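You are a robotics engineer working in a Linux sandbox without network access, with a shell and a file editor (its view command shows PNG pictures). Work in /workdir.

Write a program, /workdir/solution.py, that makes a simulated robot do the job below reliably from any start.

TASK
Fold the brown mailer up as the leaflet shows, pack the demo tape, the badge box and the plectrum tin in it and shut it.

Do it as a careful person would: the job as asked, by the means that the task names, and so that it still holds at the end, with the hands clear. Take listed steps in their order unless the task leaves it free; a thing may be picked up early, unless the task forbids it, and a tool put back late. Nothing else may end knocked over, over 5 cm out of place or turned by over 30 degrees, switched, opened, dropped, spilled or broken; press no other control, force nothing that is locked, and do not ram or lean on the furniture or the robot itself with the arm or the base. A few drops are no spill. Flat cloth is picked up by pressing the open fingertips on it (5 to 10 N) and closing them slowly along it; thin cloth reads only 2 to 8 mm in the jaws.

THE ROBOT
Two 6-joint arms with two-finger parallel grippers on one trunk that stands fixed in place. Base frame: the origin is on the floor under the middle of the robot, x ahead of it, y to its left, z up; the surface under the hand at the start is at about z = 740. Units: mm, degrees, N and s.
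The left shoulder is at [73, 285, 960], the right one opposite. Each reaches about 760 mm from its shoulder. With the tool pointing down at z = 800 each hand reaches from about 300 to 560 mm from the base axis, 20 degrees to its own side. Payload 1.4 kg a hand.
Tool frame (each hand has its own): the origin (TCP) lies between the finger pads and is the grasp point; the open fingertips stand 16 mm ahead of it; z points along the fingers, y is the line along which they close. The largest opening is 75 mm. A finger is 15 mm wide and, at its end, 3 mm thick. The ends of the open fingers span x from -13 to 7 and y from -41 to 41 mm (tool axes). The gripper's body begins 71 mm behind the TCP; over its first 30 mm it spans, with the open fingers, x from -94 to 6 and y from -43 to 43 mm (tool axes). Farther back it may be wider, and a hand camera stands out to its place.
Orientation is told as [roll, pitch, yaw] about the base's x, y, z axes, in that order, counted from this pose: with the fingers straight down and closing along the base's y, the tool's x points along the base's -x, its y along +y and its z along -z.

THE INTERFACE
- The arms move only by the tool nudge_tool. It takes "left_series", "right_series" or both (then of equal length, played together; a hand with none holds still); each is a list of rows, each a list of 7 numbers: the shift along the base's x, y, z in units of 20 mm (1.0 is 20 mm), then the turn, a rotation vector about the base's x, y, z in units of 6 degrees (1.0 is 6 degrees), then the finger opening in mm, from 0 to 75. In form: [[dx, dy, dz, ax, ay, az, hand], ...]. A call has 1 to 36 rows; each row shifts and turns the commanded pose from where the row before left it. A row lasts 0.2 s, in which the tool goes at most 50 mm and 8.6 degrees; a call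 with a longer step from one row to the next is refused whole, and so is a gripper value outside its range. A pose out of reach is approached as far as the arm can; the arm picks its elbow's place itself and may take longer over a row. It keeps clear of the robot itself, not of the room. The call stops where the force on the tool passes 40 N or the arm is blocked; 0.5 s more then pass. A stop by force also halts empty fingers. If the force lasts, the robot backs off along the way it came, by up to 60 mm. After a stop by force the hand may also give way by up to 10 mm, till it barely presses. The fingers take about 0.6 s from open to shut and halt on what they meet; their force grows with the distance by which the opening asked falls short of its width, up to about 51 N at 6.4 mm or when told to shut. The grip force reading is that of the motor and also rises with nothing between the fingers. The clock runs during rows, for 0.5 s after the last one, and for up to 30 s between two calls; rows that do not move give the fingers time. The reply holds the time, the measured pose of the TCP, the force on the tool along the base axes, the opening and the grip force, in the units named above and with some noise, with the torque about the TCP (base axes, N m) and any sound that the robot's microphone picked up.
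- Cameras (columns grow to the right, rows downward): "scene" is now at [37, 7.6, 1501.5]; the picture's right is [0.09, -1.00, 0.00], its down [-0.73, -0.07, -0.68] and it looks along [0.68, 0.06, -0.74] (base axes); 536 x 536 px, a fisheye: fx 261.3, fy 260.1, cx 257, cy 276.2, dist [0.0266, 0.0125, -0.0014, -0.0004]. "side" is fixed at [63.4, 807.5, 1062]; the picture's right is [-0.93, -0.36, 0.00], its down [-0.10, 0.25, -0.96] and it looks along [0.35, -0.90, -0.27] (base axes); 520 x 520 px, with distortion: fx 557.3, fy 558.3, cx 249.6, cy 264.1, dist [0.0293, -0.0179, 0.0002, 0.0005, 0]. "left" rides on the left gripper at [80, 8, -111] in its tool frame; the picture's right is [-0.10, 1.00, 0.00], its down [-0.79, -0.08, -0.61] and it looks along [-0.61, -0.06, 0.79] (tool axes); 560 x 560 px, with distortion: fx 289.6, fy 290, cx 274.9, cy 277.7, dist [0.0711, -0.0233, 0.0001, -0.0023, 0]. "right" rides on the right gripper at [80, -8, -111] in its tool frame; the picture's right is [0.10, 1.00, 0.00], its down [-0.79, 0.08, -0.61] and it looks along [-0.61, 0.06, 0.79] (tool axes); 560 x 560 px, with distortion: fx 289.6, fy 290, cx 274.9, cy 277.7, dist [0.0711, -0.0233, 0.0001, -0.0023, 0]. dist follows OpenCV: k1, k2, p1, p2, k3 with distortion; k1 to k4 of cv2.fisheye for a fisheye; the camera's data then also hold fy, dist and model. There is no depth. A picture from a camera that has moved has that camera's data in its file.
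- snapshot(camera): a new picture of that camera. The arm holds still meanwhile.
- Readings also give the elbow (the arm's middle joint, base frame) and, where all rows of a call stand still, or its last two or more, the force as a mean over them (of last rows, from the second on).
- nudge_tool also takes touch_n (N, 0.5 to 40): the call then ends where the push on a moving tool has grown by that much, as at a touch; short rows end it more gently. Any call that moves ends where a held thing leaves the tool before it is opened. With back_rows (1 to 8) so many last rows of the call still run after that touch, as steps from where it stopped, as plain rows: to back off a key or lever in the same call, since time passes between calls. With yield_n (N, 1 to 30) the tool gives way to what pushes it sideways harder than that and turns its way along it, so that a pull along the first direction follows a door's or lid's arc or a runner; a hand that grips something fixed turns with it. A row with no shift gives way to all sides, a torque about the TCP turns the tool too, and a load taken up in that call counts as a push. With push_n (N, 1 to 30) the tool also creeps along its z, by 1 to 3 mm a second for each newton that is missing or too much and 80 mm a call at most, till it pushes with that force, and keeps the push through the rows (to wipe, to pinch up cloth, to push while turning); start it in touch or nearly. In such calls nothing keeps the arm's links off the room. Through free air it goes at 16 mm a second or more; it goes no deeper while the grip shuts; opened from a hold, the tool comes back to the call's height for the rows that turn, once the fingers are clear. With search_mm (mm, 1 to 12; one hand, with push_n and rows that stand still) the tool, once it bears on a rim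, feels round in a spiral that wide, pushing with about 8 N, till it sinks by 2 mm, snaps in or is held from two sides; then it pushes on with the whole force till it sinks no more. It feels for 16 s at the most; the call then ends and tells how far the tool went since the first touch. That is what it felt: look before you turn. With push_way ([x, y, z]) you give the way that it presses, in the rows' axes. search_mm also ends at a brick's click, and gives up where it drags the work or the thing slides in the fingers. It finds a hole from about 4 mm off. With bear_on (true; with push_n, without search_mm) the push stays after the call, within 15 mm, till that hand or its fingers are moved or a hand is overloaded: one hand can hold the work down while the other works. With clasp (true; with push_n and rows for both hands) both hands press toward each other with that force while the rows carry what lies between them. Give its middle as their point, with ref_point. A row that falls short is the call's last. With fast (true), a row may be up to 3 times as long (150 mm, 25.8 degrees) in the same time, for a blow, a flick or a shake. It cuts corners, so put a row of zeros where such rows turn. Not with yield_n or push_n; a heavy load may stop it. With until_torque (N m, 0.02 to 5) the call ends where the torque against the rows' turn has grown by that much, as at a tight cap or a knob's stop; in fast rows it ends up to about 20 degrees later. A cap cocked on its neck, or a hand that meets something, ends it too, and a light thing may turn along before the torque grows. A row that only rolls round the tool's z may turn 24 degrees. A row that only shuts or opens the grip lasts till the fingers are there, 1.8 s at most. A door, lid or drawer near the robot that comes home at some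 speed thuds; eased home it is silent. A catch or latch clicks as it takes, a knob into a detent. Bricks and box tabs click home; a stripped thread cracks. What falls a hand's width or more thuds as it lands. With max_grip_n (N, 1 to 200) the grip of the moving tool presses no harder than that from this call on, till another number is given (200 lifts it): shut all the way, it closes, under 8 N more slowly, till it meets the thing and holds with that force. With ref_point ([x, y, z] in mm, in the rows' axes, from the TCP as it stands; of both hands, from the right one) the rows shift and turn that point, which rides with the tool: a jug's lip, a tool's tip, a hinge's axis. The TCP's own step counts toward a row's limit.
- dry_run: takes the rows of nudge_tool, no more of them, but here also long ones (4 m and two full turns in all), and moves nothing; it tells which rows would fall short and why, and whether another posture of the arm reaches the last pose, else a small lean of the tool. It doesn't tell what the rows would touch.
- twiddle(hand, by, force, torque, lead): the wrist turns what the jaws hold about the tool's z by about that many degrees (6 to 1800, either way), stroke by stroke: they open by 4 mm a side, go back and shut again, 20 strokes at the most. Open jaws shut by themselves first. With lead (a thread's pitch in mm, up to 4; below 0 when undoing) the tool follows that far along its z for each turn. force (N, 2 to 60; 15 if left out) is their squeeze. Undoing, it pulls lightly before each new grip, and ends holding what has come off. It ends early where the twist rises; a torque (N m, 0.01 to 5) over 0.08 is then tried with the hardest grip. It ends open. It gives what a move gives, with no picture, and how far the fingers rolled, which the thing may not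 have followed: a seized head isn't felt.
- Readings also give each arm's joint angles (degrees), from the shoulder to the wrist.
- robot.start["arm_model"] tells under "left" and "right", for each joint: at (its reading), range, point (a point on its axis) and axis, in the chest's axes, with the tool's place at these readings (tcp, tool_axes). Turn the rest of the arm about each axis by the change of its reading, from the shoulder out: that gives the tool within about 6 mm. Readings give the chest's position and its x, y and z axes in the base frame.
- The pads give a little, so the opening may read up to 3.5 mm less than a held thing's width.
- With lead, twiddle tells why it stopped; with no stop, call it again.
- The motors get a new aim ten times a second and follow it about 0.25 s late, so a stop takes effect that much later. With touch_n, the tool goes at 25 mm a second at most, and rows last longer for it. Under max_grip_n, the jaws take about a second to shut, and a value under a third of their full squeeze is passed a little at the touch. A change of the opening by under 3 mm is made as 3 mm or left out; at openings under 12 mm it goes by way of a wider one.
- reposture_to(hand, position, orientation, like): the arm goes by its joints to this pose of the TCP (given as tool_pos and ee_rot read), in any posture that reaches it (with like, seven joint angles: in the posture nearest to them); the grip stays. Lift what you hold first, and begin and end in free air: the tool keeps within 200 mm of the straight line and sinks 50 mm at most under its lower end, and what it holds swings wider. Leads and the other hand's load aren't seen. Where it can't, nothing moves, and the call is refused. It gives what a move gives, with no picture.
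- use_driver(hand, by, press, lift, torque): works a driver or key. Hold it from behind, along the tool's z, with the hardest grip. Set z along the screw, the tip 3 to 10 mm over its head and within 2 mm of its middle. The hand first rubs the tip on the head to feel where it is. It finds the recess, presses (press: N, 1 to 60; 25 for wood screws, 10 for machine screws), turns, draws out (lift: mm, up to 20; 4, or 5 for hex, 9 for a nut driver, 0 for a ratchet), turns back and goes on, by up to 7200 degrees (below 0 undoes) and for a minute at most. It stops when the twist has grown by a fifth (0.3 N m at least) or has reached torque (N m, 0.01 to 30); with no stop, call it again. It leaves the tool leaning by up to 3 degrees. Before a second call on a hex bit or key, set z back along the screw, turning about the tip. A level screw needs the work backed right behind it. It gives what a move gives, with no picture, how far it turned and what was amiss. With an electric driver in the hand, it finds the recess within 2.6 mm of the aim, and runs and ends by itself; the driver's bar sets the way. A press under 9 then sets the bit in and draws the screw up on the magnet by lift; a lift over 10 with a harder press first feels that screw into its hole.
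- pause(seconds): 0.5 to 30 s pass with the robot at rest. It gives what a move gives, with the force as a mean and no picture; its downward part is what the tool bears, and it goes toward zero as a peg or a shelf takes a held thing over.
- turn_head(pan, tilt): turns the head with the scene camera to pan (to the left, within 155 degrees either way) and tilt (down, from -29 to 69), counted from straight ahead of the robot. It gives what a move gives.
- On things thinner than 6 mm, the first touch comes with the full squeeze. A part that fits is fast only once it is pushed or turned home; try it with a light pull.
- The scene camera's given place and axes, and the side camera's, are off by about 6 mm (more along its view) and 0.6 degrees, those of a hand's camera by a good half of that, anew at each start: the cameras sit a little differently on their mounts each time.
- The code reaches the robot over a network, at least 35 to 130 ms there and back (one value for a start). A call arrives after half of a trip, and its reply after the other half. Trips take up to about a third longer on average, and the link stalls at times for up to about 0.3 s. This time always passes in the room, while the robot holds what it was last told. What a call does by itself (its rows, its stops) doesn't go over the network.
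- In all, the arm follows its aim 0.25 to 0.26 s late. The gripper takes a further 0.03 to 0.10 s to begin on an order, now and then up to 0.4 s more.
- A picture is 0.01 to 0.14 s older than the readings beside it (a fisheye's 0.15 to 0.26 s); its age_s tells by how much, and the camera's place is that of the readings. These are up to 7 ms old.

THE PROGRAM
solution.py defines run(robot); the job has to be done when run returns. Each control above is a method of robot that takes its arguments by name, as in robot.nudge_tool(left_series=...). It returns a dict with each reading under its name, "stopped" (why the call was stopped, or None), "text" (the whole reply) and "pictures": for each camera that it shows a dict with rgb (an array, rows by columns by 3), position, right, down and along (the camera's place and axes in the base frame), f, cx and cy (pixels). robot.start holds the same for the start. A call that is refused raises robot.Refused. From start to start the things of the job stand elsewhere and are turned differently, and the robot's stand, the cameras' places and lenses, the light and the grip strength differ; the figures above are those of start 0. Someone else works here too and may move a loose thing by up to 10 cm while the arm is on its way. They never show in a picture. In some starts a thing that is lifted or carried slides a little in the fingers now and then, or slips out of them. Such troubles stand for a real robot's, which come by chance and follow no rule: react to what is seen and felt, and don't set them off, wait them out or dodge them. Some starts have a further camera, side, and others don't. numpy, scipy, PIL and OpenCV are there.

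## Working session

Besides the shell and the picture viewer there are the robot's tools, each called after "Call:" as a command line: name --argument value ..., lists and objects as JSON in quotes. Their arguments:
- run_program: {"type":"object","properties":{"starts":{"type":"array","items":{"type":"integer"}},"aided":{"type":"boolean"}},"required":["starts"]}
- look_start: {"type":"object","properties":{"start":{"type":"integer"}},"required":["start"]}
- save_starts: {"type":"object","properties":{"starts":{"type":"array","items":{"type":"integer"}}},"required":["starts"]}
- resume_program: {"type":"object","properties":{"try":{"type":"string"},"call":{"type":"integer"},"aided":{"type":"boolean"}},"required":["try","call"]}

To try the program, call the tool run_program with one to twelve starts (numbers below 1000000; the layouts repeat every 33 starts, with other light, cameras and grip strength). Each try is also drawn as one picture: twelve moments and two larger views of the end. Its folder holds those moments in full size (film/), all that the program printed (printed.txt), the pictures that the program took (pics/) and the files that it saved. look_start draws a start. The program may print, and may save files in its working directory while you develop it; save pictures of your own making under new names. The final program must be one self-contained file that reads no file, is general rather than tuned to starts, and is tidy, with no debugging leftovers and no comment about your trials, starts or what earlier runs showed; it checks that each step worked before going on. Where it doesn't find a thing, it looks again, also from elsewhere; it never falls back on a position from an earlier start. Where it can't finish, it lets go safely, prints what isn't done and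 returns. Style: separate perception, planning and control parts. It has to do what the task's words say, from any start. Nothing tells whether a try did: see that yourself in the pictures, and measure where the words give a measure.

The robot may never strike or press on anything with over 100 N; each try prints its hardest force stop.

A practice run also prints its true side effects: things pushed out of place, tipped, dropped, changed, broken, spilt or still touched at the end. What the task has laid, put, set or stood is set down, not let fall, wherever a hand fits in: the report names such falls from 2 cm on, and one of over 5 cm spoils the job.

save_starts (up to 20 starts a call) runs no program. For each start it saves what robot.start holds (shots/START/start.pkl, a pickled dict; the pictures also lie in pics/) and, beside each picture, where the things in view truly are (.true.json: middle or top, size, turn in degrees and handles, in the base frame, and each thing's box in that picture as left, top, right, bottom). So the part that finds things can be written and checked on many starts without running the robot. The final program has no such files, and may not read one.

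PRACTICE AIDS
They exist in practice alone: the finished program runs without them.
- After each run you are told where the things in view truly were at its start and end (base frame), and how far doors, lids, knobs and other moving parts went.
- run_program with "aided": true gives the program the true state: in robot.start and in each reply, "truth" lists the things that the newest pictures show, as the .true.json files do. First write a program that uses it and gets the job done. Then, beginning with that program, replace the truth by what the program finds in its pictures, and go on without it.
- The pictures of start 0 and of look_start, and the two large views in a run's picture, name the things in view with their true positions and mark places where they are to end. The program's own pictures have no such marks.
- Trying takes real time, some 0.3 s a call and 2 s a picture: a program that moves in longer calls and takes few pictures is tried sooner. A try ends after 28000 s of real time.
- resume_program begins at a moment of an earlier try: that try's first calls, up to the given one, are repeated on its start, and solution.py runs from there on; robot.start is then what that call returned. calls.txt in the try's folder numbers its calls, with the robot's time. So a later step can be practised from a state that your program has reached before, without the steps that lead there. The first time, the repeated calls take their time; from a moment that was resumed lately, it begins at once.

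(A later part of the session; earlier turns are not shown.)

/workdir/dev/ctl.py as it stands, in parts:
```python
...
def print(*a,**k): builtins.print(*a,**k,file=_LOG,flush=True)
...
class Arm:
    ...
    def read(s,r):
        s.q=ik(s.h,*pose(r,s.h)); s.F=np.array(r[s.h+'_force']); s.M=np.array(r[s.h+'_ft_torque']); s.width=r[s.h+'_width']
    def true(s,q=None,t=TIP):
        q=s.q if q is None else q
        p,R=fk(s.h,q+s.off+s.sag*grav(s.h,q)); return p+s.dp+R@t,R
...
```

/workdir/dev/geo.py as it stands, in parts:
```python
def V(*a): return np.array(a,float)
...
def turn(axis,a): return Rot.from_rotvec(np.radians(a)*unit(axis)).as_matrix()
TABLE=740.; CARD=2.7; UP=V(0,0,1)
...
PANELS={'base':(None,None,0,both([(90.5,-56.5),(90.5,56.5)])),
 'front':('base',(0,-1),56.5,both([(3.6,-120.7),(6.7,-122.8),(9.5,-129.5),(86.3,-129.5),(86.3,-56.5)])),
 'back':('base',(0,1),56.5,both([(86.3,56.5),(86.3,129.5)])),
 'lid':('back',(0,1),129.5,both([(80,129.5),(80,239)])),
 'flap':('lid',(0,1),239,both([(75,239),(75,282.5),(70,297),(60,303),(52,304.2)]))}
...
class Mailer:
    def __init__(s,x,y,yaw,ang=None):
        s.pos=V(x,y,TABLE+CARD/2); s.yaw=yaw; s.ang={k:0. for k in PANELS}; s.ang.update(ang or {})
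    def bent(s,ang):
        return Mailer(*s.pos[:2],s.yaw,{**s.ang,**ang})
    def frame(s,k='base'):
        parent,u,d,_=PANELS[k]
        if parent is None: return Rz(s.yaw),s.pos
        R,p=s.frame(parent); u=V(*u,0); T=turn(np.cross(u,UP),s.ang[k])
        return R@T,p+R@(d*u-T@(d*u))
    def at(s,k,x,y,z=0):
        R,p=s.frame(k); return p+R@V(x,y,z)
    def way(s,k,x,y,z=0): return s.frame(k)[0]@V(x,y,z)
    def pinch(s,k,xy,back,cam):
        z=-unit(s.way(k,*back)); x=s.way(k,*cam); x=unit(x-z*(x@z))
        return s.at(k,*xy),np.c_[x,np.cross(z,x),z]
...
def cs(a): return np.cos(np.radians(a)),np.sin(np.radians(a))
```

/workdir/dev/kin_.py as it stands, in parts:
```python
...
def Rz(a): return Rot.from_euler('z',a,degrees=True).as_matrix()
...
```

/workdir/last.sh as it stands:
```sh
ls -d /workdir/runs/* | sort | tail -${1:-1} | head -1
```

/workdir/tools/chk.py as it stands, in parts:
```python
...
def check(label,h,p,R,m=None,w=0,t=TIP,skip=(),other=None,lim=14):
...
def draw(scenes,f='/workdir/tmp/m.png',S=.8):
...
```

```bash
cd /workdir; cat dev/st.py dev/e8.py; cat dev/kin_.py dev/cam.py
```

```text
def fit(h,p,R): return margin(h,p-R@TIP,R)
def rise(b,h,z=900,w=None):
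    p,R=b.arm[h].true(b.arm[h].goal)
    return [Way(p,R,n=2)]*bool(b.arm[h].load.any())+[Way(V(p[0],p[1],max(p[2],z)),R,w=w)]
def item_truth(b,name):
    t=b.T[name]; return V(*t['centre'][:2],TABLE),t['yaw'],t['size']
def carry(b,h,name,to,to_yaw):
    p,yaw,size=item_truth(b,name); z=max(size[2]-25,4); best=(-1e9,)
    for k in (0,180) if size[0]>70 else (0,90,180,270):
        for lean in range(-40,41,10):
            for flip in (0,180):
                G=Rz(k)@Ry(lean)@R0; Ra,Rb=Rz(yaw)@G,Rz(to_yaw+flip)@G
                s=min(min(fit(h,q+UP*u,R) for q,R in ((p,Ra),(to,Rb)) for u in (z,z+90)),20)-abs(lean)/10-3*(k%180>0)
                if s>best[0]: best=(s,Ra,Rb)
    s,Ra,Rb=best; print('carry',name,s); p=p+UP*z; to=to+UP*z
    b.do(h,[Way(p+UP*90,Ra,75,free=True),Way(p+UP*20,Ra),Way(p,Ra,step=8)],2)
    b.do(h,[Way(p,Ra,0,n=1)],max_grip_n=20)
    b.do(h,[Way(p+UP*90,Ra),Way(to+UP*90,Rb,free=True),Way(to+UP*15,Rb),Way(to,Rb,step=5)],2)
    b.do(h,[Way(to,Rb,75,n=3),Way(to+UP*90,Rb),park(h)],max_grip_n=200)
def press(b,h,p,R,force=22,w=0):
    b.do(h,[Way(p+UP*100,R,w,free=True),Way(p+UP*10,R),Way(p,R,step=4),Way(p,R,F=-force*UP,n=3)],1)
def wrap(a): return (a+180)%360-180
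POCKETS=[((0,-125),(0,-1),(-1,1))]+[((s*x,y),(s*u,v),k) for s in (1,-1) for (x,y),(u,v),k in (((145,-63),(.7,-.7),0),((145,63),(.7,.7),0),((103,134),(.97,.25),0),((81,240),(.8,.6),0))]
def shove(b,m,x,y,yaw):
    def between(u): return Mailer(m.pos[0]+(x-m.pos[0])*u,m.pos[1]+(y-m.pos[1])*u,m.yaw+wrap(yaw-m.yaw)*u)
    def spot(h,k,u,out=0):
        p=between(u).at('base',*(V(*k[0])+out*V(*k[1])),-CARD/2); r=np.hypot(p[0]-60,p[1]-300*SG[h])
        return aim(h,p,np.interp(r,(420,600),(8,35)))
    def rate(a,c,end):
        d=unit(V(*a[0])-V(*c[0]))
        if min(d@a[1],-d@c[1])<.7: return -1e9
        out=20
        for u in (0,end/2,end):
            (p,R),(q,S)=spot('left',a,u),spot('right',c,u)
            out=min(out,fit('left',p+UP*70,R),fit('right',q+UP*70,S),(min(p[0],q[0])-250)/2,(p[1]-q[1]-150)/4)
        return out+20*end if out>8 else out-100
    a,c,end=max(((a,c,e) for a in POCKETS for c in POCKETS if a!=c for e in (1,.7,.4)),key=lambda k:rate(*k))
    print('shove',a[0],c[0],end,rate(a,c,end))
    use={'left':a,'right':c}; n=int(end*max(abs(wrap(yaw-m.yaw))/5,np.hypot(x-m.pos[0],y-m.pos[1])/15))+2
    def at(h,u,out,z=0,**k): p,R=spot(h,use[h],u,out); return Way(p+UP*z,R,**k)
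    b.go(1,**{h:[at(h,0,18,70,w=0,free=True),at(h,0,18,10),at(h,0,18,F=-3*UP,step=4)] for h in SG})
    b.go(1,**{h:[at(h,0,-8,F=-3*UP,step=8)] for h in SG})
    b.go(2,**{h:[at(h,end*k/n,-8,F=-3*UP,n=1) for k in range(1,n+1)] for h in SG})
    b.go(**{h:[at(h,end,8,n=2),at(h,end,10,100)] for h in SG})

class Edge:
    """poses of the outer finger's pad at the free edge of a flat-lying flap"""
    def __init__(s,m,root,edge,along,cam):
        _,u,d,_=PANELS[root]; s.u=m.way('base',*u); s.L=edge-d; s.cam=cam
        s.o=m.at('base',*(V(*u)*d+along),-CARD/2); s.pad=np.sign(s.tool(0)[:,1]@s.u)
    def tool(s,t): c,n=cs(t); return hand(c*UP+n*s.u,s.cam)
    def at(s,a,dr,t,f=0,fp=0,z=0,**k):
        c,n=cs(a); rad=c*s.u+n*UP
        return Way(s.o+(s.L+dr)*rad+UP*z,s.tool(t),F=-f*rad+fp*(c*UP-n*s.u),pad=s.pad,**k)
def flick(b,h,e,push,load,top):
    b.do(h,[e.at(0,14,10,z=80,w=75,free=True)])
    for i in range(4):
        b.do(h,[e.at(0,14,10,z=14,step=20),e.at(0,12,10,z=-1.5,step=5),e.at(0,0,10,2,z=-1.5,step=6),e.at(0,0,10,push,z=-1,n=2)],1)
        b.do(h,[e.at(top*k/4,0,10,push,load*min(k/2.5,1),n=1) for k in (1,2,3,4)])
        a=b.arm[h]; r=np.linalg.norm(a.true(t=a.tip)[0]-e.o)
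        if r>e.L-13:
            b.do(h,[e.at(top*.6,0,10,push*.7,load/2,n=1),e.at(top*.25,0,10,push/3,n=1),e.at(top*.25,16,10,n=2)]); return True
        b.do(h,[e.at(top,16,10,n=2)])
    return False
def front_wall(b,sg):
    m=b.truth(); hl,h=HAND[sg],HAND[-sg]; x=-sg*30
    c,n=cs(40)
    press(b,hl,m.at('base',x,-5,1.35),hand(m.way('base',-.25*sg*n,n,c),V(-1,0,0)))
    m=b.truth(); e=Edge(m,'front',129.5,V(x,0),m.way('base',-sg,0))
    flick(b,h,e,7,4.5,33)
    b.do(h,[e.at(0,14,50,z=6),e.at(0,8,50,z=1,step=5),e.at(0,-8,50,1,z=1,step=6)])
    nrm=lambda a:m.bent({'front':a}).way('front',0,0,1)
    def held(a,r=48,lean=0,**k):
        c,n=cs(lean); return Way(*m.bent({'front':a}).pinch('front',(x,-56.5-r),(-sg*n,-c),(-sg,0)),**k)
    b.do(h,[e.at(10,-12,50,2,2),e.at(25,-18,50,2,4),held(42,pad=e.pad,F=4*nrm(42),step=8)])
    b.do(h,[held(48,pad=e.pad,w=0,F=3*nrm(48),n=5)],2)
    b.do(h,[held(a,F=3*nrm(a)) for a in (60,70)])
    b.do(hl,rise(b,hl,800)+[park(hl)])
    hinge=m.way('base',-1,0)
    for a in (90,110,125,135,143):
        b.do(h,[held(a,lean=np.interp(a,(70,140),(0,20)),F=-UP*np.interp(a,(110,135,143),(6,7,15)),M=.25*hinge*(a<130))],1)
    b.rest(4)
    b.do(h,[held(a,lean=np.interp(a,(70,140),(0,20)),F=-2*UP) for a in (125,110,90)],1)
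    p,R=b.arm[h].true(b.arm[h].goal)
    b.do(h,[Way(p,R,50,n=3),Way(p+UP*60,R)]); b.snap(h)
def back_wall(b,sg):
    m=b.truth(); h,hl=HAND[sg],HAND[-sg]; x=-sg*30
    press(b,hl,m.at('base',x,0,1.35),hand(m.way('base',-.15*sg,0,1),m.way('base',-sg,0)))
    m=b.truth(); e=Edge(m,'back',304.2,V(x,0),m.way('base',-sg,0))
    flick(b,h,e,4,1.3,38)
    b.do(h,[e.at(0,14,50,z=6),e.at(0,8,50,z=1,step=5),e.at(0,-15,50,1,z=1,step=6)])
    b.do(h,[e.at(a,-25,np.interp(a,(40,85),(50,25)),0,1.3) for a in range(10,86,15)],1)
    b.do(h,[e.at(a,-25,np.interp(a,(40,85),(50,25))) for a in (70,55,40,28)]+[e.at(28,25,50),e.at(45,60,45)]); b.snap(h)
    back_over(b,sg)
def back_over(b,sg):
    m=b.truth(); h,hl=HAND[sg],HAND[-sg]; a0,l0=m.ang['back'],m.ang['lid']; wing=('wing',-sg); c,n=cs(25)
    def held(a,l,out=0,down=0,**k):
        mm=m.bent({'back':a,'lid':l}); p,R=mm.pinch('lid',(-sg*100,195),(-sg*n,c),(-sg,0))
        Mb=np.clip(.007*(a-a0),0,.27); Ml=np.clip(.015*(l-l0),-.27,.27); top=mm.at('back',-sg*90,129.5)
        F=(Mb-Ml)/.073*mm.way('back',0,0,1)
        if a>115: F=-UP*(Mb-Ml)/.073/cs(180-a)[0]
        return Way(p-R[:,2]*out,R,F=F-down*(UP if a>115 else mm.way('back',0,1)),M=Ml*m.way('base',1,0),at=top,**k)
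    b.do(h,[held(a0,l0,60,w=50),held(a0,l0,step=15)],1)
    b.do(h,[held(a0,l0,w=0,n=1)])
    b.do(h,[held(60,l0,down=2),held(75,0,down=4),held(85,-5,down=10)],1)
    b.do(hl,rise(b,hl,900)+[park(hl)])
    for a,l,d in ((100,-10,12),(115,-22,10),(130,-42,0),(138,-55,2),(143,-62,10)):
        b.do(h,[held(a,l,down=d)],1)
    b.rest(4)
    ws=[held(a,l) for a,l in ((130,-55),(110,-42),(88,-28))]
    b.do(h,[Way(w.p,w.R,F=-2*UP) for w in ws],1)
    p,R=ws[-1].p,ws[-1].R
    b.do(h,[Way(p,R,50,n=3),Way(p-60*R[:,2],R)]); b.snap(h)
def run(robot):
    b=Bot(robot)
    front_wall(b,1)
    back_wall(b,1)
    b.done()
import numpy as np
from scipy.spatial.transform import Rotation as Rot
R0=np.diag([-1.,1,-1])
def Rx(a): return Rot.from_euler('x',a,degrees=True).as_matrix()
def Ry(a): return Rot.from_euler('y',a,degrees=True).as_matrix()
def Rz(a): return Rot.from_euler('z',a,degrees=True).as_matrix()
SG={'left':1,'right':-1}
LIM=np.array([[-148,173],[-88,118],[2,175],[-88,88],[2,178],[-118,118]],float)
def fk(h,q,all=False):
    s=SG[h]
    R=Rz(-s*q[0]); p=np.array([60,300*s,960.])+R@[20,0,0]; P=[p]
    R=R@Ry(q[1]); p=p+R@[0,0,264]; P.append(p)
    R=R@Ry(q[2]); p=p+R@[-60,0,245]; P.append(p)
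    R=R@Ry(q[3]); p=p+R@[0,0,74]; P.append(p)
    R=R@Rx(-s*q[4])@Ry(q[5])@Rx(90*s)
    p=p+R@[44,0,166.3]
    return (p,R,P) if all else (p,R)
def ik(h,p,R):
    s=SG[h]
    W=p-R@[44,0,166.3]
    d=W[:2]-[60,300*s]; a=np.degrees(np.arctan2(d[1],d[0])); r=np.hypot(*d)-20
    L=Rz(-a)@R; z=L[:,2]
    pitch=np.degrees(np.arctan2(z[0],z[2]))%360
    q5=np.degrees(np.arctan2(np.hypot(z[0],z[2]),-s*z[1]))
    M=(Ry(pitch)@Rx(-s*q5)).T@L@Rx(-90*s)
    q6=np.degrees(np.arctan2(M[0,2],M[0,0]))
    x=r-74*np.sin(np.radians(pitch)); y=W[2]-960-74*np.cos(np.radians(pitch))
    l1=264;l2=np.hypot(60,245); c=(x*x+y*y-l1*l1-l2*l2)/(2*l1*l2)
    if abs(c)>1: return None
    e=np.arccos(c)
    q2=np.degrees(np.arctan2(x,y)-np.arctan2(l2*np.sin(e),l1+l2*np.cos(e)))
    q3=np.degrees(e+np.arctan2(60,245))
    return np.array([-s*a,q2,q3,pitch-q2-q3,q5,q6])
def margin(h,p,R):
    q=ik(h,np.array(p,float),R)
    if q is None: return -99
    return min((q-LIM[:,0]).min(),(LIM[:,1]-q).min(), q[2]-14)
import cv2
class Cam:
    def __init__(s,pic):
        s.rgb=pic['rgb']; s.p=np.array(pic['position'],float)
        M=np.array([pic['right'],pic['down'],pic['along']],float).T
        u,_,v=np.linalg.svd(M); s.R=u@v
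        s.f=np.array([pic['f'],pic.get('fy',pic['f'])]); s.c=np.array([pic['cx'],pic['cy']])
        s.d=np.array(pic.get('dist',np.zeros(5)),float); s.fish=pic.get('model')=='fisheye'
    def project(s,P):
        X=(np.asarray(P,float)-s.p)@s.R
        z=X[...,2]
        if s.fish:
            r=np.hypot(X[...,0],X[...,1])+1e-9; t=np.arctan2(r,z); t2=t*t; k=s.d
            m=t*(1+t2*(k[0]+t2*(k[1]+t2*(k[2]+t2*k[3]))))/r
            uv=X[...,:2]*m[...,None]
        else:
            zz=np.maximum(z,1e-3); x=X[...,0]/zz; y=X[...,1]/zz; r2=x*x+y*y; k=s.d
            bad=(r2>2.6)|(z<1); r2=np.minimum(r2,2.6)
            m=1+r2*(k[0]+r2*(k[1]+r2*k[4]))
            uv=np.stack([x*m+2*k[2]*x*y+k[3]*(r2+2*x*x),y*m+k[2]*(r2+2*y*y)+2*k[3]*x*y],-1)
            uv[bad]=-9
        return uv*s.f+s.c
    def ray(s,uv):
        uv=np.asarray(uv,float).reshape(-1,1,2); K=np.array([[s.f[0],0,s.c[0]],[0,s.f[1],s.c[1]],[0,0,1]])
        n=(cv2.fisheye.undistortPoints(uv,K,s.d[:4]) if s.fish else cv2.undistortPoints(uv,K,s.d)).reshape(-1,2)
        d=np.c_[n,np.ones(len(n))]@s.R.T
        return d/np.linalg.norm(d,axis=1)[:,None]
    def onplane(s,uv,z):
        d=s.ray(uv); return s.p+d*((z-s.p[2])/d[:,2])[:,None]
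    def sample(s,P,img=None):
        uv=s.project(P).astype(np.float32)
        return cv2.remap(s.rgb if img is None else img,uv[...,0],uv[...,1],cv2.INTER_CUBIC)
```

View /workdir/start0/pics/000_scene.png

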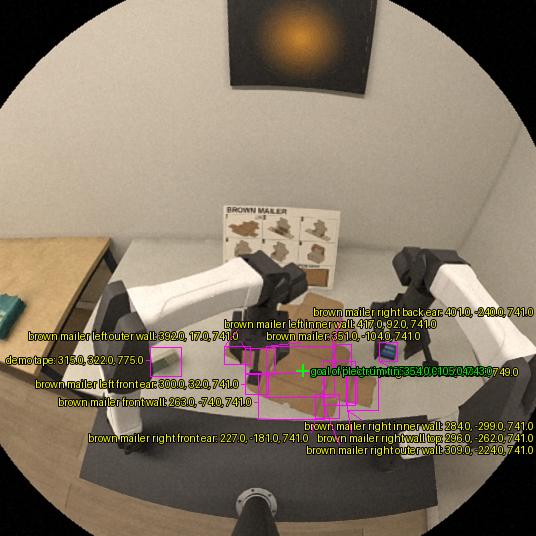

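```bash
cd /workdir; R=$(sh last.sh); echo $R; cut -c1-230 $R/log.txt | tail -60; ls $R $R/film $R/pics; cat tools/chk.py tools/common.py tools/mont.py
```

```text
/workdir/runs/030_start31
resumed /workdir/runs/027_start31/state.pkl 30
31 l(-37,1,-6) F(0,2,23) e(-7,6,-7) r(2,1,-0) w0.0 [365 -103 -3]   
32 r(-32,-144,77) F(-0,-1,0) e(-2,-1,-1) r(-0,0,-0) w75.0 [365 -103 -3]   
33 r(-32,-127,-3) F(-1,-7,-0) e(-2,2,-1) r(1,0,-0) w75.0 [365 -103 -3]   
34 r(-25,-85,42) F(-1,0,0) e(5,33,3) r(7,-1,0) w75.0 [365 -103 -3] front=4  
35 r(-31,-127,47) F(-1,0,0) e(-1,4,-0) r(1,0,0) w75.0 [365 -103 -3]   
36 r(-31,-126,-3) F(-2,-8,-0) e(-1,3,-1) r(1,0,-0) w75.0 [365 -103 -3]   
37 r(-30,-111,38) F(-0,-6,-1) e(0,7,-1) r(1,-1,-0) w75.0 [365 -103 -3] front=39  
38 r(-34,-144,9) F(1,1,-1) e(-4,1,-2) r(-0,0,-0) w75.0 [365 -103 -3] front=16  
39 r(-32,-118,-0) F(1,-2,-2) e(-2,4,0) r(1,0,-0) w75.0 [365 -103 -3]   
40 r(-32,-95,32) F(1,-5,-1) e(-1,-3,-0) r(-0,0,-0) w75.0 [365 -103 -3] front=43  
41 r(-32,-90,35) F(-2,-4,0) e(-1,-1,-0) r(-1,0,-0) w2.5 [366 -103 -3] front=49  
42 r(-31,-73,46) F(-1,-4,-0) e(-0,0,1) r(0,-0,-0) w2.5 [366 -103 -3] front=70  
43 l(-90,448,211) F(-2,-1,-2) e(-1,1,2) r(0,-0,-0) w0.0 [366 -91 -3 T2] front=66 back=2  
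44 r(-34,-62,51) F(-0,-0,9) e(-6,10,3) r(3,2,-1) w2.5 [365 -88 -4 T3] front=86  
45 r(-31,-43,47) F(0,1,8) e(-3,13,2) r(3,1,-1) w2.5 [364 -87 -3 T2] front=106  
46 r(-28,-30,39) F(-1,2,8) e(-0,14,-0) r(3,0,-0) w2.5 [364 -87 -3] front=121  
47 r(-28,-21,32) F(-1,0,8) e(-2,9,-2) r(2,0,-0) w2.5 [361 -95 -2] front=133  
48 r(-29,-14,25) F(1,1,16) e(-3,11,-4) r(3,0,-1) w2.5 [361 -95 -2] front=140 fear+=-5 fear-=-5 outer-=-2  
49 rest 4 [361 -95 -2] front=141 fear+=-10 fear-=-10 outer-=-1
50 r(-26,-55,52) F(1,-0,2) e(11,-1,4) r(-1,-3,-1) w2.5 [373 -106 -4 T2] front=91 bear+=2 outer+=2 fear-=-1  
51 r(-37,-55,107) F(-0,-0,-0) e(-0,-0,-1) r(0,-0,0) w49.9 [373 -106 -4] front=81 bear+=1 outer-=-2  
53 r(-35,-0,-3) F(3,0,20) e(-5,-0,-4) r(-0,1,-0) w0.0 [373 -106 -4] outer-=1  
54 l(-33,320,79) F(-2,1,1) e(-3,2,1) r(0,0,-0) w74.7 [373 -106 -4] bear+?=1  
55 l(-32,305,-2) F(-0,6,-0) e(-2,1,1) r(-0,0,0) w75.0 [373 -106 -4]   
56 l(-28,238,152) F(-2,1,-1) e(2,-14,1) r(-3,-1,-0) w74.7 [373 -106 -4] back=1 lid=-1 flap=1 bear+=1  
57 l(-33,314,42) F(1,-0,-1) e(-3,-3,0) r(-1,0,-0) w74.7 [373 -106 -4] bear+?=1  
58 l(-30,305,-0) F(-2,9,4) e(-0,16,0) r(3,0,1) w75.0 [373 -106 -4] flap=0  
59 l(-32,111,214) F(-3,3,-1) e(-1,32,-7) r(-6,-0,-0) w74.7 [373 -109 -4] lid=13 flap?=0 bear+=1  ['ched as far as the arm can: row 11 (row 11: the arm would meet the other arm; short by 7.0 mm and 1.0 degrees)']
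60 l(-30,273,214) F(-0,0,-0) e(0,-4,-2) r(0,0,-0) w74.7 [373 -109 -4]   
62 l(-94,242,91) F(-1,1,2) e(6,49,77) r(11,4,-7) w49.9 [373 -109 -4] bear+?=1  ["ed as far as the arm can: row 6 (row 6: the arm would meet the robot's body; short by 17.0 mm and 3.0 degrees)"]
63 l(-96,242,91) F(-0,1,1) e(4,48,77) r(10,5,-7) w0.0 [373 -109 -4]   ["ed as far as the arm can: row 1 (row 1: the arm would meet the robot's body; short by 45.0 mm and 6.0 degrees)"]
64 l(-118,34,133) F(-1,2,-1) e(-18,-40,-4) r(-10,4,-2) w0.0 [373 -109 -4] bear+=1  
65 r(-35,1,-3) F(1,0,20) e(20,256,-212) r(-2,-8,10) w0.0 [373 -109 -4]   ['ached as far as the arm can: row 1 (row 1: the arm would meet the other arm; short by 25.0 mm and 4.0 degrees)']
66 l(-118,34,133) F(-0,2,-0) e(-18,-10,-4) r(-20,4,-1) w0.0 [373 -109 -4]   ['ached as far as the arm can: row 1 (row 1: the arm would meet the other arm; short by 17.0 mm and 7.0 degrees)']
67 l(-118,33,133) F(-2,1,-0) e(-18,11,1) r(-23,4,-1) w0.0 [373 -109 -4]   ['ached as far as the arm can: row 1 (row 1: the arm would meet the other arm; short by 12.0 mm and 7.0 degrees)']
68 l(-118,33,133) F(-0,1,-0) e(-18,22,12) r(-18,4,-1) w0.0 [373 -109 -4]   ['ached as far as the arm can: row 1 (row 1: the arm would meet the other arm; short by 10.0 mm and 5.0 degrees)']
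69 l(-118,33,133) F(-1,2,-0) e(-18,23,19) r(-13,4,-2) w0.0 [373 -109 -4]   ['ached as far as the arm can: row 1 (row 1: the arm would meet the other arm; short by 18.0 mm and 6.0 degrees)']
70 l(-118,33,133) F(-1,1,0) e(-18,25,25) r(-11,4,-2) w0.0 [373 -109 -4]   ['ached as far as the arm can: row 1 (row 1: the arm would meet the other arm; short by 28.0 mm and 7.0 degrees)']
71 rest 4 [373 -109 -4] 
72 l(-118,33,133) F(-0,2,0) e(-18,-59,4) r(10,3,-2) w0.0 [373 -109 -4]   ['ached as far as the arm can: row 1 (row 1: the arm would meet the other arm; short by 29.0 mm and 8.0 degrees)']
73 l(-123,115,178) F(1,-2,-0) e(2,-4,1) r(0,-0,0) w49.9 [373 -109 -4]   
END [373 -109 -4] front=81 lid=13 bear+=1 fear-=-1 real 136 sim 181
/workdir/runs/030_start31:
calls.txt
film
film.png
log.txt
pics
printed.txt
solution.py
state.pkl

/workdir/runs/030_start31/film:
00_97s.png
01_102s.png
02_109s.png
03_116s.png
04_122s.png
05_130s.png
06_140s.png
07_149s.png
08_158s.png
09_167s.png
10_179s.png
11_181s.png

/workdir/runs/030_start31/pics:
076_right.json
076_right.png
087_left.json
087_left.png
102_left.json
102_left.png
exec(open('/workdir/tools/common.py').read()); exec(open('/workdir/dev/geo.py').read())
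from scipy.spatial import cKDTree
np.set_printoptions(precision=0,suppress=True,linewidth=200)
TIP=V(0,0,16)
def _box(lo,hi,d=7):
    ax=[np.linspace(a,b,int((b-a)/d)+2) for a,b in zip(lo,hi)]; G=np.stack(np.meshgrid(*ax,indexing='ij'),-1).reshape(-1,3)
    return G[(np.isclose(G,lo)|np.isclose(G,hi)).any(1)]
def _cyl(a,b,r,d=10):
    a,b=V(*a),V(*b); z=unit(b-a); x=unit(np.cross(z,[.3,.5,.8])); y=np.cross(z,x)
    t=np.linspace(0,2*np.pi,int(6.3*r/d)+1); ring=r*(np.outer(np.cos(t),x)+np.outer(np.sin(t),y))
    return np.concatenate([a+(b-a)*u+ring for u in np.linspace(0,1,int(np.linalg.norm(b-a)/d)+2)]+[a+ring/2,b+ring/2])
_F=[]
for z in np.arange(16,-59,-3.):
    x0=np.interp(-z,[-16,28,42,48],[-6,-50,-75,-95]); t=3+(16-z)*21/66
    for x in np.linspace(x0,6,int((6-x0)/4)+2): _F+=[(x,0,z),(x,t*np.interp(x,[-95,-40,6],[.5,1,1]),z)]
_F=np.array(_F)
_B=np.concatenate([_box((-97,-47,-85),(8,47,-58)),_box((-94,-20,-112),(-72,20,-85)),_cyl((-44,0,-85),(-44,0,-195),30)])
_C=np.concatenate([_box((73,-20,-137),(103,20,-107)),_cyl((-14,0,-124),(75,0,-124),7,6)])
def cloud(h,p,R,w=0,t=TIP):
    p=p-R@t; q=ik(h,p,R)
    out={'fing':np.r_[_F+[0,w/2,0],_F*[1,-1,1]-[0,w/2,0]]@R.T+p,'body':_B@R.T+p,'cam':_C@R.T+p}
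    if q is not None:
        P=fk(h,q,True)[2]; a=Rz(-SG[h]*q[0])@Ry(q[1]+q[2]+q[3])@[-1,0,0]
        out['wrist']=np.r_[_cyl(P[3]+35*a,P[3]+100*a,35),_cyl(P[2],P[3],35)]; out['arm']=_cyl(P[1],P[2],42,16)
    return out,q
def pdist(m,k,P):
    R,p=m.frame(k); L=(P-p)@R; poly=np.array(PANELS[k][3],float); a=poly; e=np.roll(poly,-1,0)-a
    d=L[:,None,:2]-a; u=np.clip((d*e).sum(-1)/(e*e).sum(-1),0,1); dist=np.linalg.norm(d-u[...,None]*e,axis=-1).min(1)
    cr=((a[:,1]>L[:,None,1])!=((a+e)[:,1]>L[:,None,1]))&(L[:,None,0]<a[:,0]+e[:,0]*d[...,1]/(e[:,1]+1e-12))
    dist[cr.sum(1)%2==1]=0
    return np.hypot(dist,L[:,2]).min()-1.35
def check(label,h,p,R,m=None,w=0,t=TIP,skip=(),other=None,lim=14):
    c,q=cloud(h,p,R,w,t); s=f'{label:>10} {h[0]} mg{margin(h,p-R@t,R):4.0f} q{q} '
    for n,P in c.items():
        z=P[:,2].min()-740
        if z<lim and n!='fing': s+=f' {n}-table:{z:.0f}'
        pl=np.linalg.norm(np.maximum(np.c_[P[:,0]-172,abs(P[:,1])-400,P[:,2]-850],0),axis=1).min()
        if pl<25: s+=f' {n}-platf:{pl:.0f}'
        if m:
            for k in PANELS:
                if n=='fing' and k in skip: continue
                d=pdist(m,k,P)
                if d<lim: s+=f' {n}-{k if isinstance(k,str) else k[0]+"+-"[k[1]<0]}:{d:.0f}'
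        if other is not None:
            for n2,P2 in other.items():
                d=cKDTree(P2).query(P)[0].min()
                if d<25: s+=f' {n}/{n2}:{d:.0f}'
    print(s); return c
def draw(scenes,f='/workdir/tmp/m.png',S=.8):
    cols=[]
    for m,cl in scenes:
        col=[]
        for A in (V(0,-1,0,-1,0,0),V(0,-1,0,0,0,-1),V(1,0,0,0,0,-1)):
            A=A.reshape(2,3); im=np.full((300,380,3),255,np.uint8); o=m.pos+[0,0,110]
            px=lambda P:np.int32((P-o)@A.T*S*.7+[190,150])
            for c,colr in zip(cl,((200,0,0),(0,0,200))):
                for P in c.values():
                    u=px(P); u=u[(u>=0).all(1)&(u<[380,300]).all(1)]; im[u[:,1],u[:,0]]=colr
            for k in PANELS: cv2.polylines(im,[px(np.array([m.at(k,*v) for v in PANELS[k][3]]))],True,(0,140,0),1)
            col.append(im)
        cols.append(np.vstack(col))
    save(f,np.hstack(cols))
import pickle,json,sys,glob
exec(open('/workdir/dev/kin_.py').read()); exec(open('/workdir/dev/cam.py').read())
np.set_printoptions(precision=2,suppress=True,linewidth=200)
def loadpic(f):
    d=json.load(open(f[:-4]+'.json')); d['rgb']=cv2.imread(f)[:,:,::-1].copy(); return d
def truth(s):
    T={}
    for c in ['scene','left','right','side']:
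        try:
            for t in json.load(open(f'/workdir/shots/{s}/pics/000_{c}.true.json'))['things']: T[t['name']]=t
        except FileNotFoundError: pass
    return T
def save(f,im): cv2.imwrite(f,np.ascontiguousarray(im[:,:,::-1]) if im.ndim==3 else im)
import sys,cv2,numpy as np,glob
# mont.py out cols scale files...
out,cols,sc=sys.argv[1],int(sys.argv[2]),float(sys.argv[3])
ims=[]
for f in sys.argv[4:]:
    im=cv2.imread(f); c=np.zeros((560,560,3),np.uint8); c[:im.shape[0],:im.shape[1]]=im[:560,:560]
    if 'left' in f.split('/')[-1] or 'right' in f.split('/')[-1]: c=np.ascontiguousarray(c[::-1,::-1])
    c=cv2.resize(c,None,fx=sc,fy=sc,interpolation=cv2.INTER_CUBIC if sc>1 else cv2.INTER_AREA)
    cv2.putText(c,f.split('/')[-1][:-4],(5,15),0,0.5,(0,255,255),1); ims.append(c)
while len(ims)%cols: ims.append(ims[0]*0)
cv2.imwrite(out,np.vstack([np.hstack(ims[i:i+cols]) for i in range(0,len(ims),cols)]))
```

View /workdir/runs/030_start31/film.png

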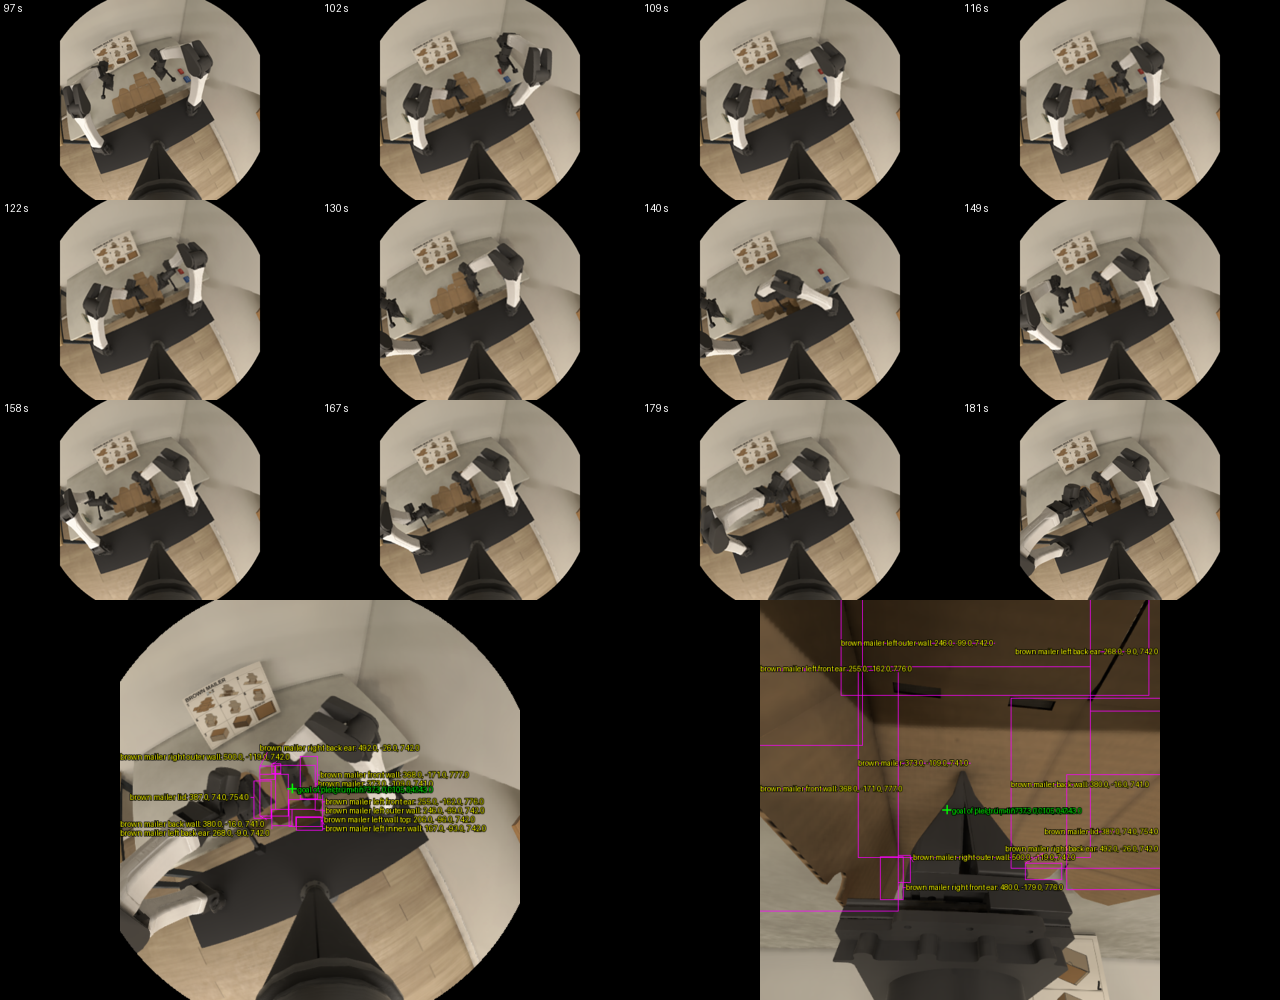

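```bash
cd /workdir; python3 -c "
import json
for t in json.load(open('shots/31/pics/000_scene.true.json'))['things']: print(json.dumps(t)[:420])
" | head -30; tail -5 runs/030_start31/printed.txt; ls runs | tail -40 | tr '\n' ' '
```

```text
{"name": "brown mailer", "centre": [425.0, -23.0, 741.0], "size": [181.0, 113.0, 3.0], "yaw": -86.0, "tilt": 0, "foot_top_z": [740.0, 743.0], "box": [175, 221, 236, 275]}
{"name": "demo tape", "centre": [535.0, 317.0, 775.0], "size": [110.0, 17.0, 70.0], "yaw": -55.0, "tilt": 0, "foot_top_z": [740.0, 810.0], "box": [83, 239, 113, 275]}
{"name": "brown mailer inside", "top": [429.0, -23.0, 743.0], "size": [137.0, 86.0], "yaw": -86.0}
{"name": "badge box", "centre": [358.0, -341.0, 749.0], "size": [58.0, 50.0, 18.0], "yaw": 90.0, "tilt": 0, "foot_top_z": [740.0, 758.0], "box": [289, 214, 312, 235]}
{"name": "plectrum tin", "centre": [563.0, -209.0, 748.0], "size": [62.0, 42.0, 17.0], "yaw": 96.0, "tilt": 0, "foot_top_z": [740.0, 757.0], "box": [228, 186, 249, 202]}
{"name": "brown mailer left front ear", "centre": [326.0, 82.0, 741.0], "handles": [[328.0, 102.0, 741.0]], "moves": "turns", "axis": [1.0, 0.07, 0.0], "pivot": [325.0, 57.0, 741.0], "now": -0.0, "shut_open": [90.0, 0.0], "box": [171, 275, 194, 297]}
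{"name": "brown mailer left outer wall", "centre": [416.0, 104.0, 741.0], "moves": "turns", "axis": [1.0, 0.07, 0.0], "pivot": [419.0, 67.0, 741.0], "now": -0.0, "shut_open": [90.0, 0.0], "box": [151, 247, 184, 286]}
{"name": "brown mailer left wall top", "centre": [413.0, 144.0, 741.0], "moves": "turns", "axis": [1.0, 0.07, 0.0], "pivot": [413.0, 140.0, 741.0], "now": 0.0, "shut_open": [90.0, 0.0], "box": [150, 258, 163, 286]}
{"name": "brown mailer front wall", "centre": [333.0, -30.0, 741.0], "moves": "turns", "axis": [-0.07, 1.0, 0.0], "pivot": [369.0, -27.0, 741.0], "now": -0.0, "shut_open": [90.0, 0.0], "box": [185, 248, 246, 294]}
{"name": "brown mailer left inner wall", "centre": [410.0, 183.0, 741.0], "handles": [[408.0, 211.0, 741.0]], "moves": "turns", "axis": [1.0, 0.07, 0.0], "pivot": [413.0, 147.0, 741.0], "now": 0.0, "shut_open": [90.0, 0.0], "box": [132, 258, 161, 295]}
{"name": "brown mailer right front ear", "centre": [342.0, -142.0, 741.0], "handles": [[348.0, -161.0, 741.0]], "moves": "turns", "axis": [-1.0, -0.07, 0.0], "pivot": [338.0, -117.0, 741.0], "now": -0.0, "shut_open": [90.0, 0.0], "box": [236, 242, 258, 265]}
{"name": "brown mailer right inner wall", "centre": [441.0, -229.0, 741.0], "handles": [[443.0, -258.0, 741.0]], "moves": "turns", "axis": [-1.0, -0.07, 0.0], "pivot": [438.0, -193.0, 741.0], "now": 0.0, "shut_open": [90.0, 0.0], "box": [241, 206, 276, 235]}
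{"name": "brown mailer right wall top", "centre": [438.0, -190.0, 741.0], "moves": "turns", "axis": [-1.0, -0.07, 0.0], "pivot": [437.0, -187.0, 741.0], "now": 0.0, "shut_open": [90.0, 0.0], "box": [240, 213, 257, 237]}
{"name": "brown mailer right outer wall", "centre": [435.0, -150.0, 741.0], "moves": "turns", "axis": [-1.0, -0.07, 0.0], "pivot": [432.0, -114.0, 741.0], "now": -0.0, "shut_open": [90.0, 0.0], "box": [220, 211, 257, 248]}
{"name": "brown mailer left back ear", "centre": [508.0, 96.0, 741.0], "handles": [[503.0, 115.0, 741.0]], "moves": "turns", "axis": [1.0, 0.07, 0.0], "pivot": [512.0, 71.0, 741.0], "now": 0.0, "shut_open": [90.0, 0.0], "box": [153, 231, 170, 253]}
{"name": "brown mailer back wall", "centre": [518.0, -16.0, 741.0], "moves": "turns", "axis": [0.07, -1.0, 0.0], "pivot": [482.0, -19.0, 741.0], "now": -0.0, "shut_open": [90.0, 0.0], "box": [172, 207, 219, 244]}
003_start0 004_start0 005_start24 006_start31 007_start31 008_start31 009_start31 010_start21 010_start31 011_start31 012_start31 013_start31 014_start31 015_start31 016_start31 017_start31 018_start31 019_start31 020_start31 021_start31 022_start31 023_start31 024_start31 025_start31 026_start31 027_start31 028_start31 029_start31 030_start31 
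```

```bash
cd /workdir; python3 - <<'E'
import re
s=open('dev/geo.py').read()
s=s.replace('''        s.pos=V(x,y,TABLE+CARD/2); s.yaw=yaw; s.ang={k:0. for k in PANELS}; s.ang.update(ang or {})
    def bent(s,ang):
        return Mailer(*s.pos[:2],s.yaw,{**s.ang,**ang})
''','''        s.pos=V(x,y,TABLE+CARD/2); s.yaw=yaw; s.R=Rz(yaw); s.ang={k:0. for k in PANELS}; s.ang.update(ang or {})
    def bent(s,ang):
        m=Mailer(0,0,s.yaw,{**s.ang,**ang}); m.pos,m.R=s.pos,s.R; return m
    def tipped(s,k,a,lift=0):
        _,u,d,_=PANELS[k]; m=s.bent({}); o=s.at('base',*(d*V(*u))); T=turn(np.cross(UP,s.way('base',*u)),a)
        m.R=T@s.R; m.pos=o+T@(s.pos-o)+UP*lift; return m
''').replace("return Rz(s.yaw),s.pos","return s.R,s.pos")
open('dev/geo.py','w').write(s)
E
cat > tmp/p2.py <<'E'
exec(open('/workdir/tools/chk.py').read())
sg=1;c,n=cs(25)
sc=[]
for X in (373,400):
  m0=Mailer(X,-106,-4,{'front':81})
  for tau,a,l in ((35,-3,0),(45,-3,0),(0,55,0),(0,75,0),(0,85,-5)):
    m=m0.tipped('front',tau).bent({'front':81-8*(tau>0),'back':a,'lid':l})
    A=check(f'anchor{tau}','right',*m.pinch('front',(0,-104.5),(-.2,-1),(-sg,0)),m,skip=('front',))
    B=check(f'lid{a}','left',*m.pinch('lid',(-sg*100,195),(-sg*n,c),(-sg,0)),m,skip=(('wing',-1),'lid'),other=A)
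    if X==373: sc.append((m,(A,B)))
draw(sc[:4])
E
python3 tmp/p2.py; sed -n 50,56p runs/030_start31/calls.txt | cut -c1-150
```

```text
  anchor35 r mg  36 q[ -9.  34. 130.   4.  38.   6.] 
     lid-3 l mg  15 q[ 24.  -3. 160. -31.  55.  52.]  fing-flap:-1 body-flap:-1
  anchor45 r mg  26 q[-13.  42. 127.   3.  28.   2.] 
     lid-3 l mg  28 q[ 35. -12. 147.  -5.  69.  52.]  fing-flap:-1 body-flap:-1
   anchor0 r mg  53 q[ 18.  21. 122.  23.  86.  23.] 
     lid55 l mg  28 q[ 39.  -3. 147.  -5.  79.  47.]  fing-flap:-1 body-flap:-1
   anchor0 r mg  53 q[ 18.  21. 122.  23.  86.  23.] 
     lid75 l mg  54 q[ 54.   7. 121.  25. 100.  51.]  fing-flap:-1 body-flap:-1
   anchor0 r mg  53 q[ 18.  21. 122.  23.  86.  23.] 
     lid85 l mg  55 q[ 58.  13. 112.  33. 104.  53.]  fing-flap:-1 body-flap:-1
  anchor35 r mg  36 q[ -8.  37. 123.   6.  38.   8.] 
     lid-3 l mg  20 q[ 21.   2. 155. -30.  53.  50.]  fing-flap:-1 body-flap:-1
  anchor45 r mg  26 q[-12.  45. 121.   5.  28.   4.] 
     lid-3 l mg  32 q[ 31.  -6. 143.  -5.  66.  49.]  fing-flap:-1 body-flap:-1
   anchor0 r mg  60 q[ 16.  26. 115.  26.  86.  22.] 
     lid55 l mg  33 q[ 35.   2. 142.  -4.  77.  44.]  fing-flap:-1 body-flap:-1
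   anchor0 r mg  60 q[ 16.  26. 115.  26.  86.  22.] 
     lid75 l mg  58 q[ 50.  11. 117.  25.  98.  48.]  fing-flap:-1 body-flap:-1
   anchor0 r mg  60 q[ 16.  26. 115.  26.  86.  22.] 
     lid85 l mg  56 q[ 54.  16. 108.  32. 103.  50.]  fing-flap:-1 body-flap:-1
50 142.4 s nudge_tool
51 144.0 s nudge_tool
52 144.0 s snapshot
53 147.0 s nudge_tool
54 148.8 s nudge_tool
55 152.1 s nudge_tool
56 153.5 s nudge_tool
```

```bash
cd /workdir; cat > tmp/p2.py <<'E'
exec(open('/workdir/tools/chk.py').read())
sg=1;c,n=cs(35)
sc=[]
for X,Y,yaw in ((400,-106,-4),(390,-90,-20),(380,-60,-35)):
  m0=Mailer(X,Y,yaw,{'front':81}); print(X,Y,yaw)
  for tau,a,l in ((40,-3,0),(0,55,0),(0,85,-5),(0,115,-22),(0,145,-62),(0,88,-28)):
    m=m0.tipped('front',tau).bent({'front':81-8*(tau>0),'back':a,'lid':l})
    A=check(f'anchor{tau}','right',*m.pinch('front',(0,-104.5),(-.2,-1),(-sg,0)),m,skip=('front',)) if a<86 and l>-10 else None
    B=check(f'lid{a}','left',*m.pinch('lid',(-sg*104,197),(-sg*n,c),(-sg,0)),m,skip=(('wing',-1),'lid'),other=A)
    if X==390 and A: sc.append((m,(A,B)))
draw(sc[:4])
E
python3 tmp/p2.py
```

```text
400 -106 -4
  anchor40 r mg  31 q[-10.  41. 122.   6.  33.   6.] 
     lid-3 l mg  17 q[ 31.  -9. 158. -27.  71.  56.]  fing-flap:-1 body-flap:10
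   anchor0 r mg  60 q[ 16.  26. 115.  26.  86.  22.] 
     lid55 l mg  24 q[ 40.  -3. 151. -15.  88.  49.]  fing-flap:-1 body-flap:10
   anchor0 r mg  60 q[ 16.  26. 115.  26.  86.  22.] 
     lid85 l mg  59 q[ 59.  11. 116.  23. 113.  52.]  fing-flap:-1 body-flap:10
    lid115 l mg  43 q[ 66.  30.  89.  45. 122.  57.]  fing-flap:-1 body-flap:10
    lid145 l mg  60 q[ 65.  28. 100.  28. 117.  58.]  fing-flap:-1 body-flap:10
     lid88 l mg  36 q[ 50.   1. 139.  -4.  97.  53.]  fing-flap:-1 body-flap:10
390 -90 -20
  anchor40 r mg  25 q[ -7.  34. 150. -39.  41.  36.]  cam-platf:21
     lid-3 l mg  32 q[ 14.   3. 143. -11.  45.  32.]  fing-flap:-1 body-flap:10
   anchor0 r mg  53 q[ 21.  21. 122.  22.  91.  42.] 
     lid55 l mg  32 q[ 23.   3. 143.  -8.  64.  25.]  fing-flap:-1 body-flap:10
   anchor0 r mg  53 q[ 21.  21. 122.  22.  91.  42.] 
     lid85 l mg  50 q[ 49.   4. 125.  15.  99.  29.]  fing-flap:-1 body-flap:10
    lid115 l mg  60 q[ 62.  17. 109.  28. 114.  35.]  fing-flap:-1 body-flap:10
    lid145 l mg  58 q[ 60.  17. 117.  14. 107.  37.]  fing-flap:-1 body-flap:10
     lid88 l mg  37 q[ 35.   1. 138.  -2.  76.  30.]  fing-flap:-1 body-flap:10
380 -60 -35
  anchor40 r mg   4 q[  9.  42. 169. -84.  63.  64.]  cam-platf:0 wrist-platf:23
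     lid-3 l mg  29 q[  5.  19. 118.  24.  31.  -1.]  fing-flap:-1 body-flap:10
   anchor0 r mg  50 q[ 30.  19. 125.  23.  97.  65.] 
     lid55 l mg  47 q[ 12.  14. 126.  12.  49.  -1.]  fing-flap:-1 body-flap:10
   anchor0 r mg  50 q[ 30.  19. 125.  23.  97.  65.] 
     lid85 l mg  47 q[ 36.   1. 128.  15.  83.   7.]  fing-flap:-1 body-flap:10
    lid115 l mg  51 q[ 53.   6. 124.  17. 103.  14.]  fing-flap:-1 body-flap:10
    lid145 l mg  45 q[ 51.   7. 130.   8.  94.  17.]  fing-flap:-1 body-flap:10
     lid88 l mg  45 q[ 22.   7. 130.  10.  58.   6.]  fing-flap:-1 body-flap:10
```

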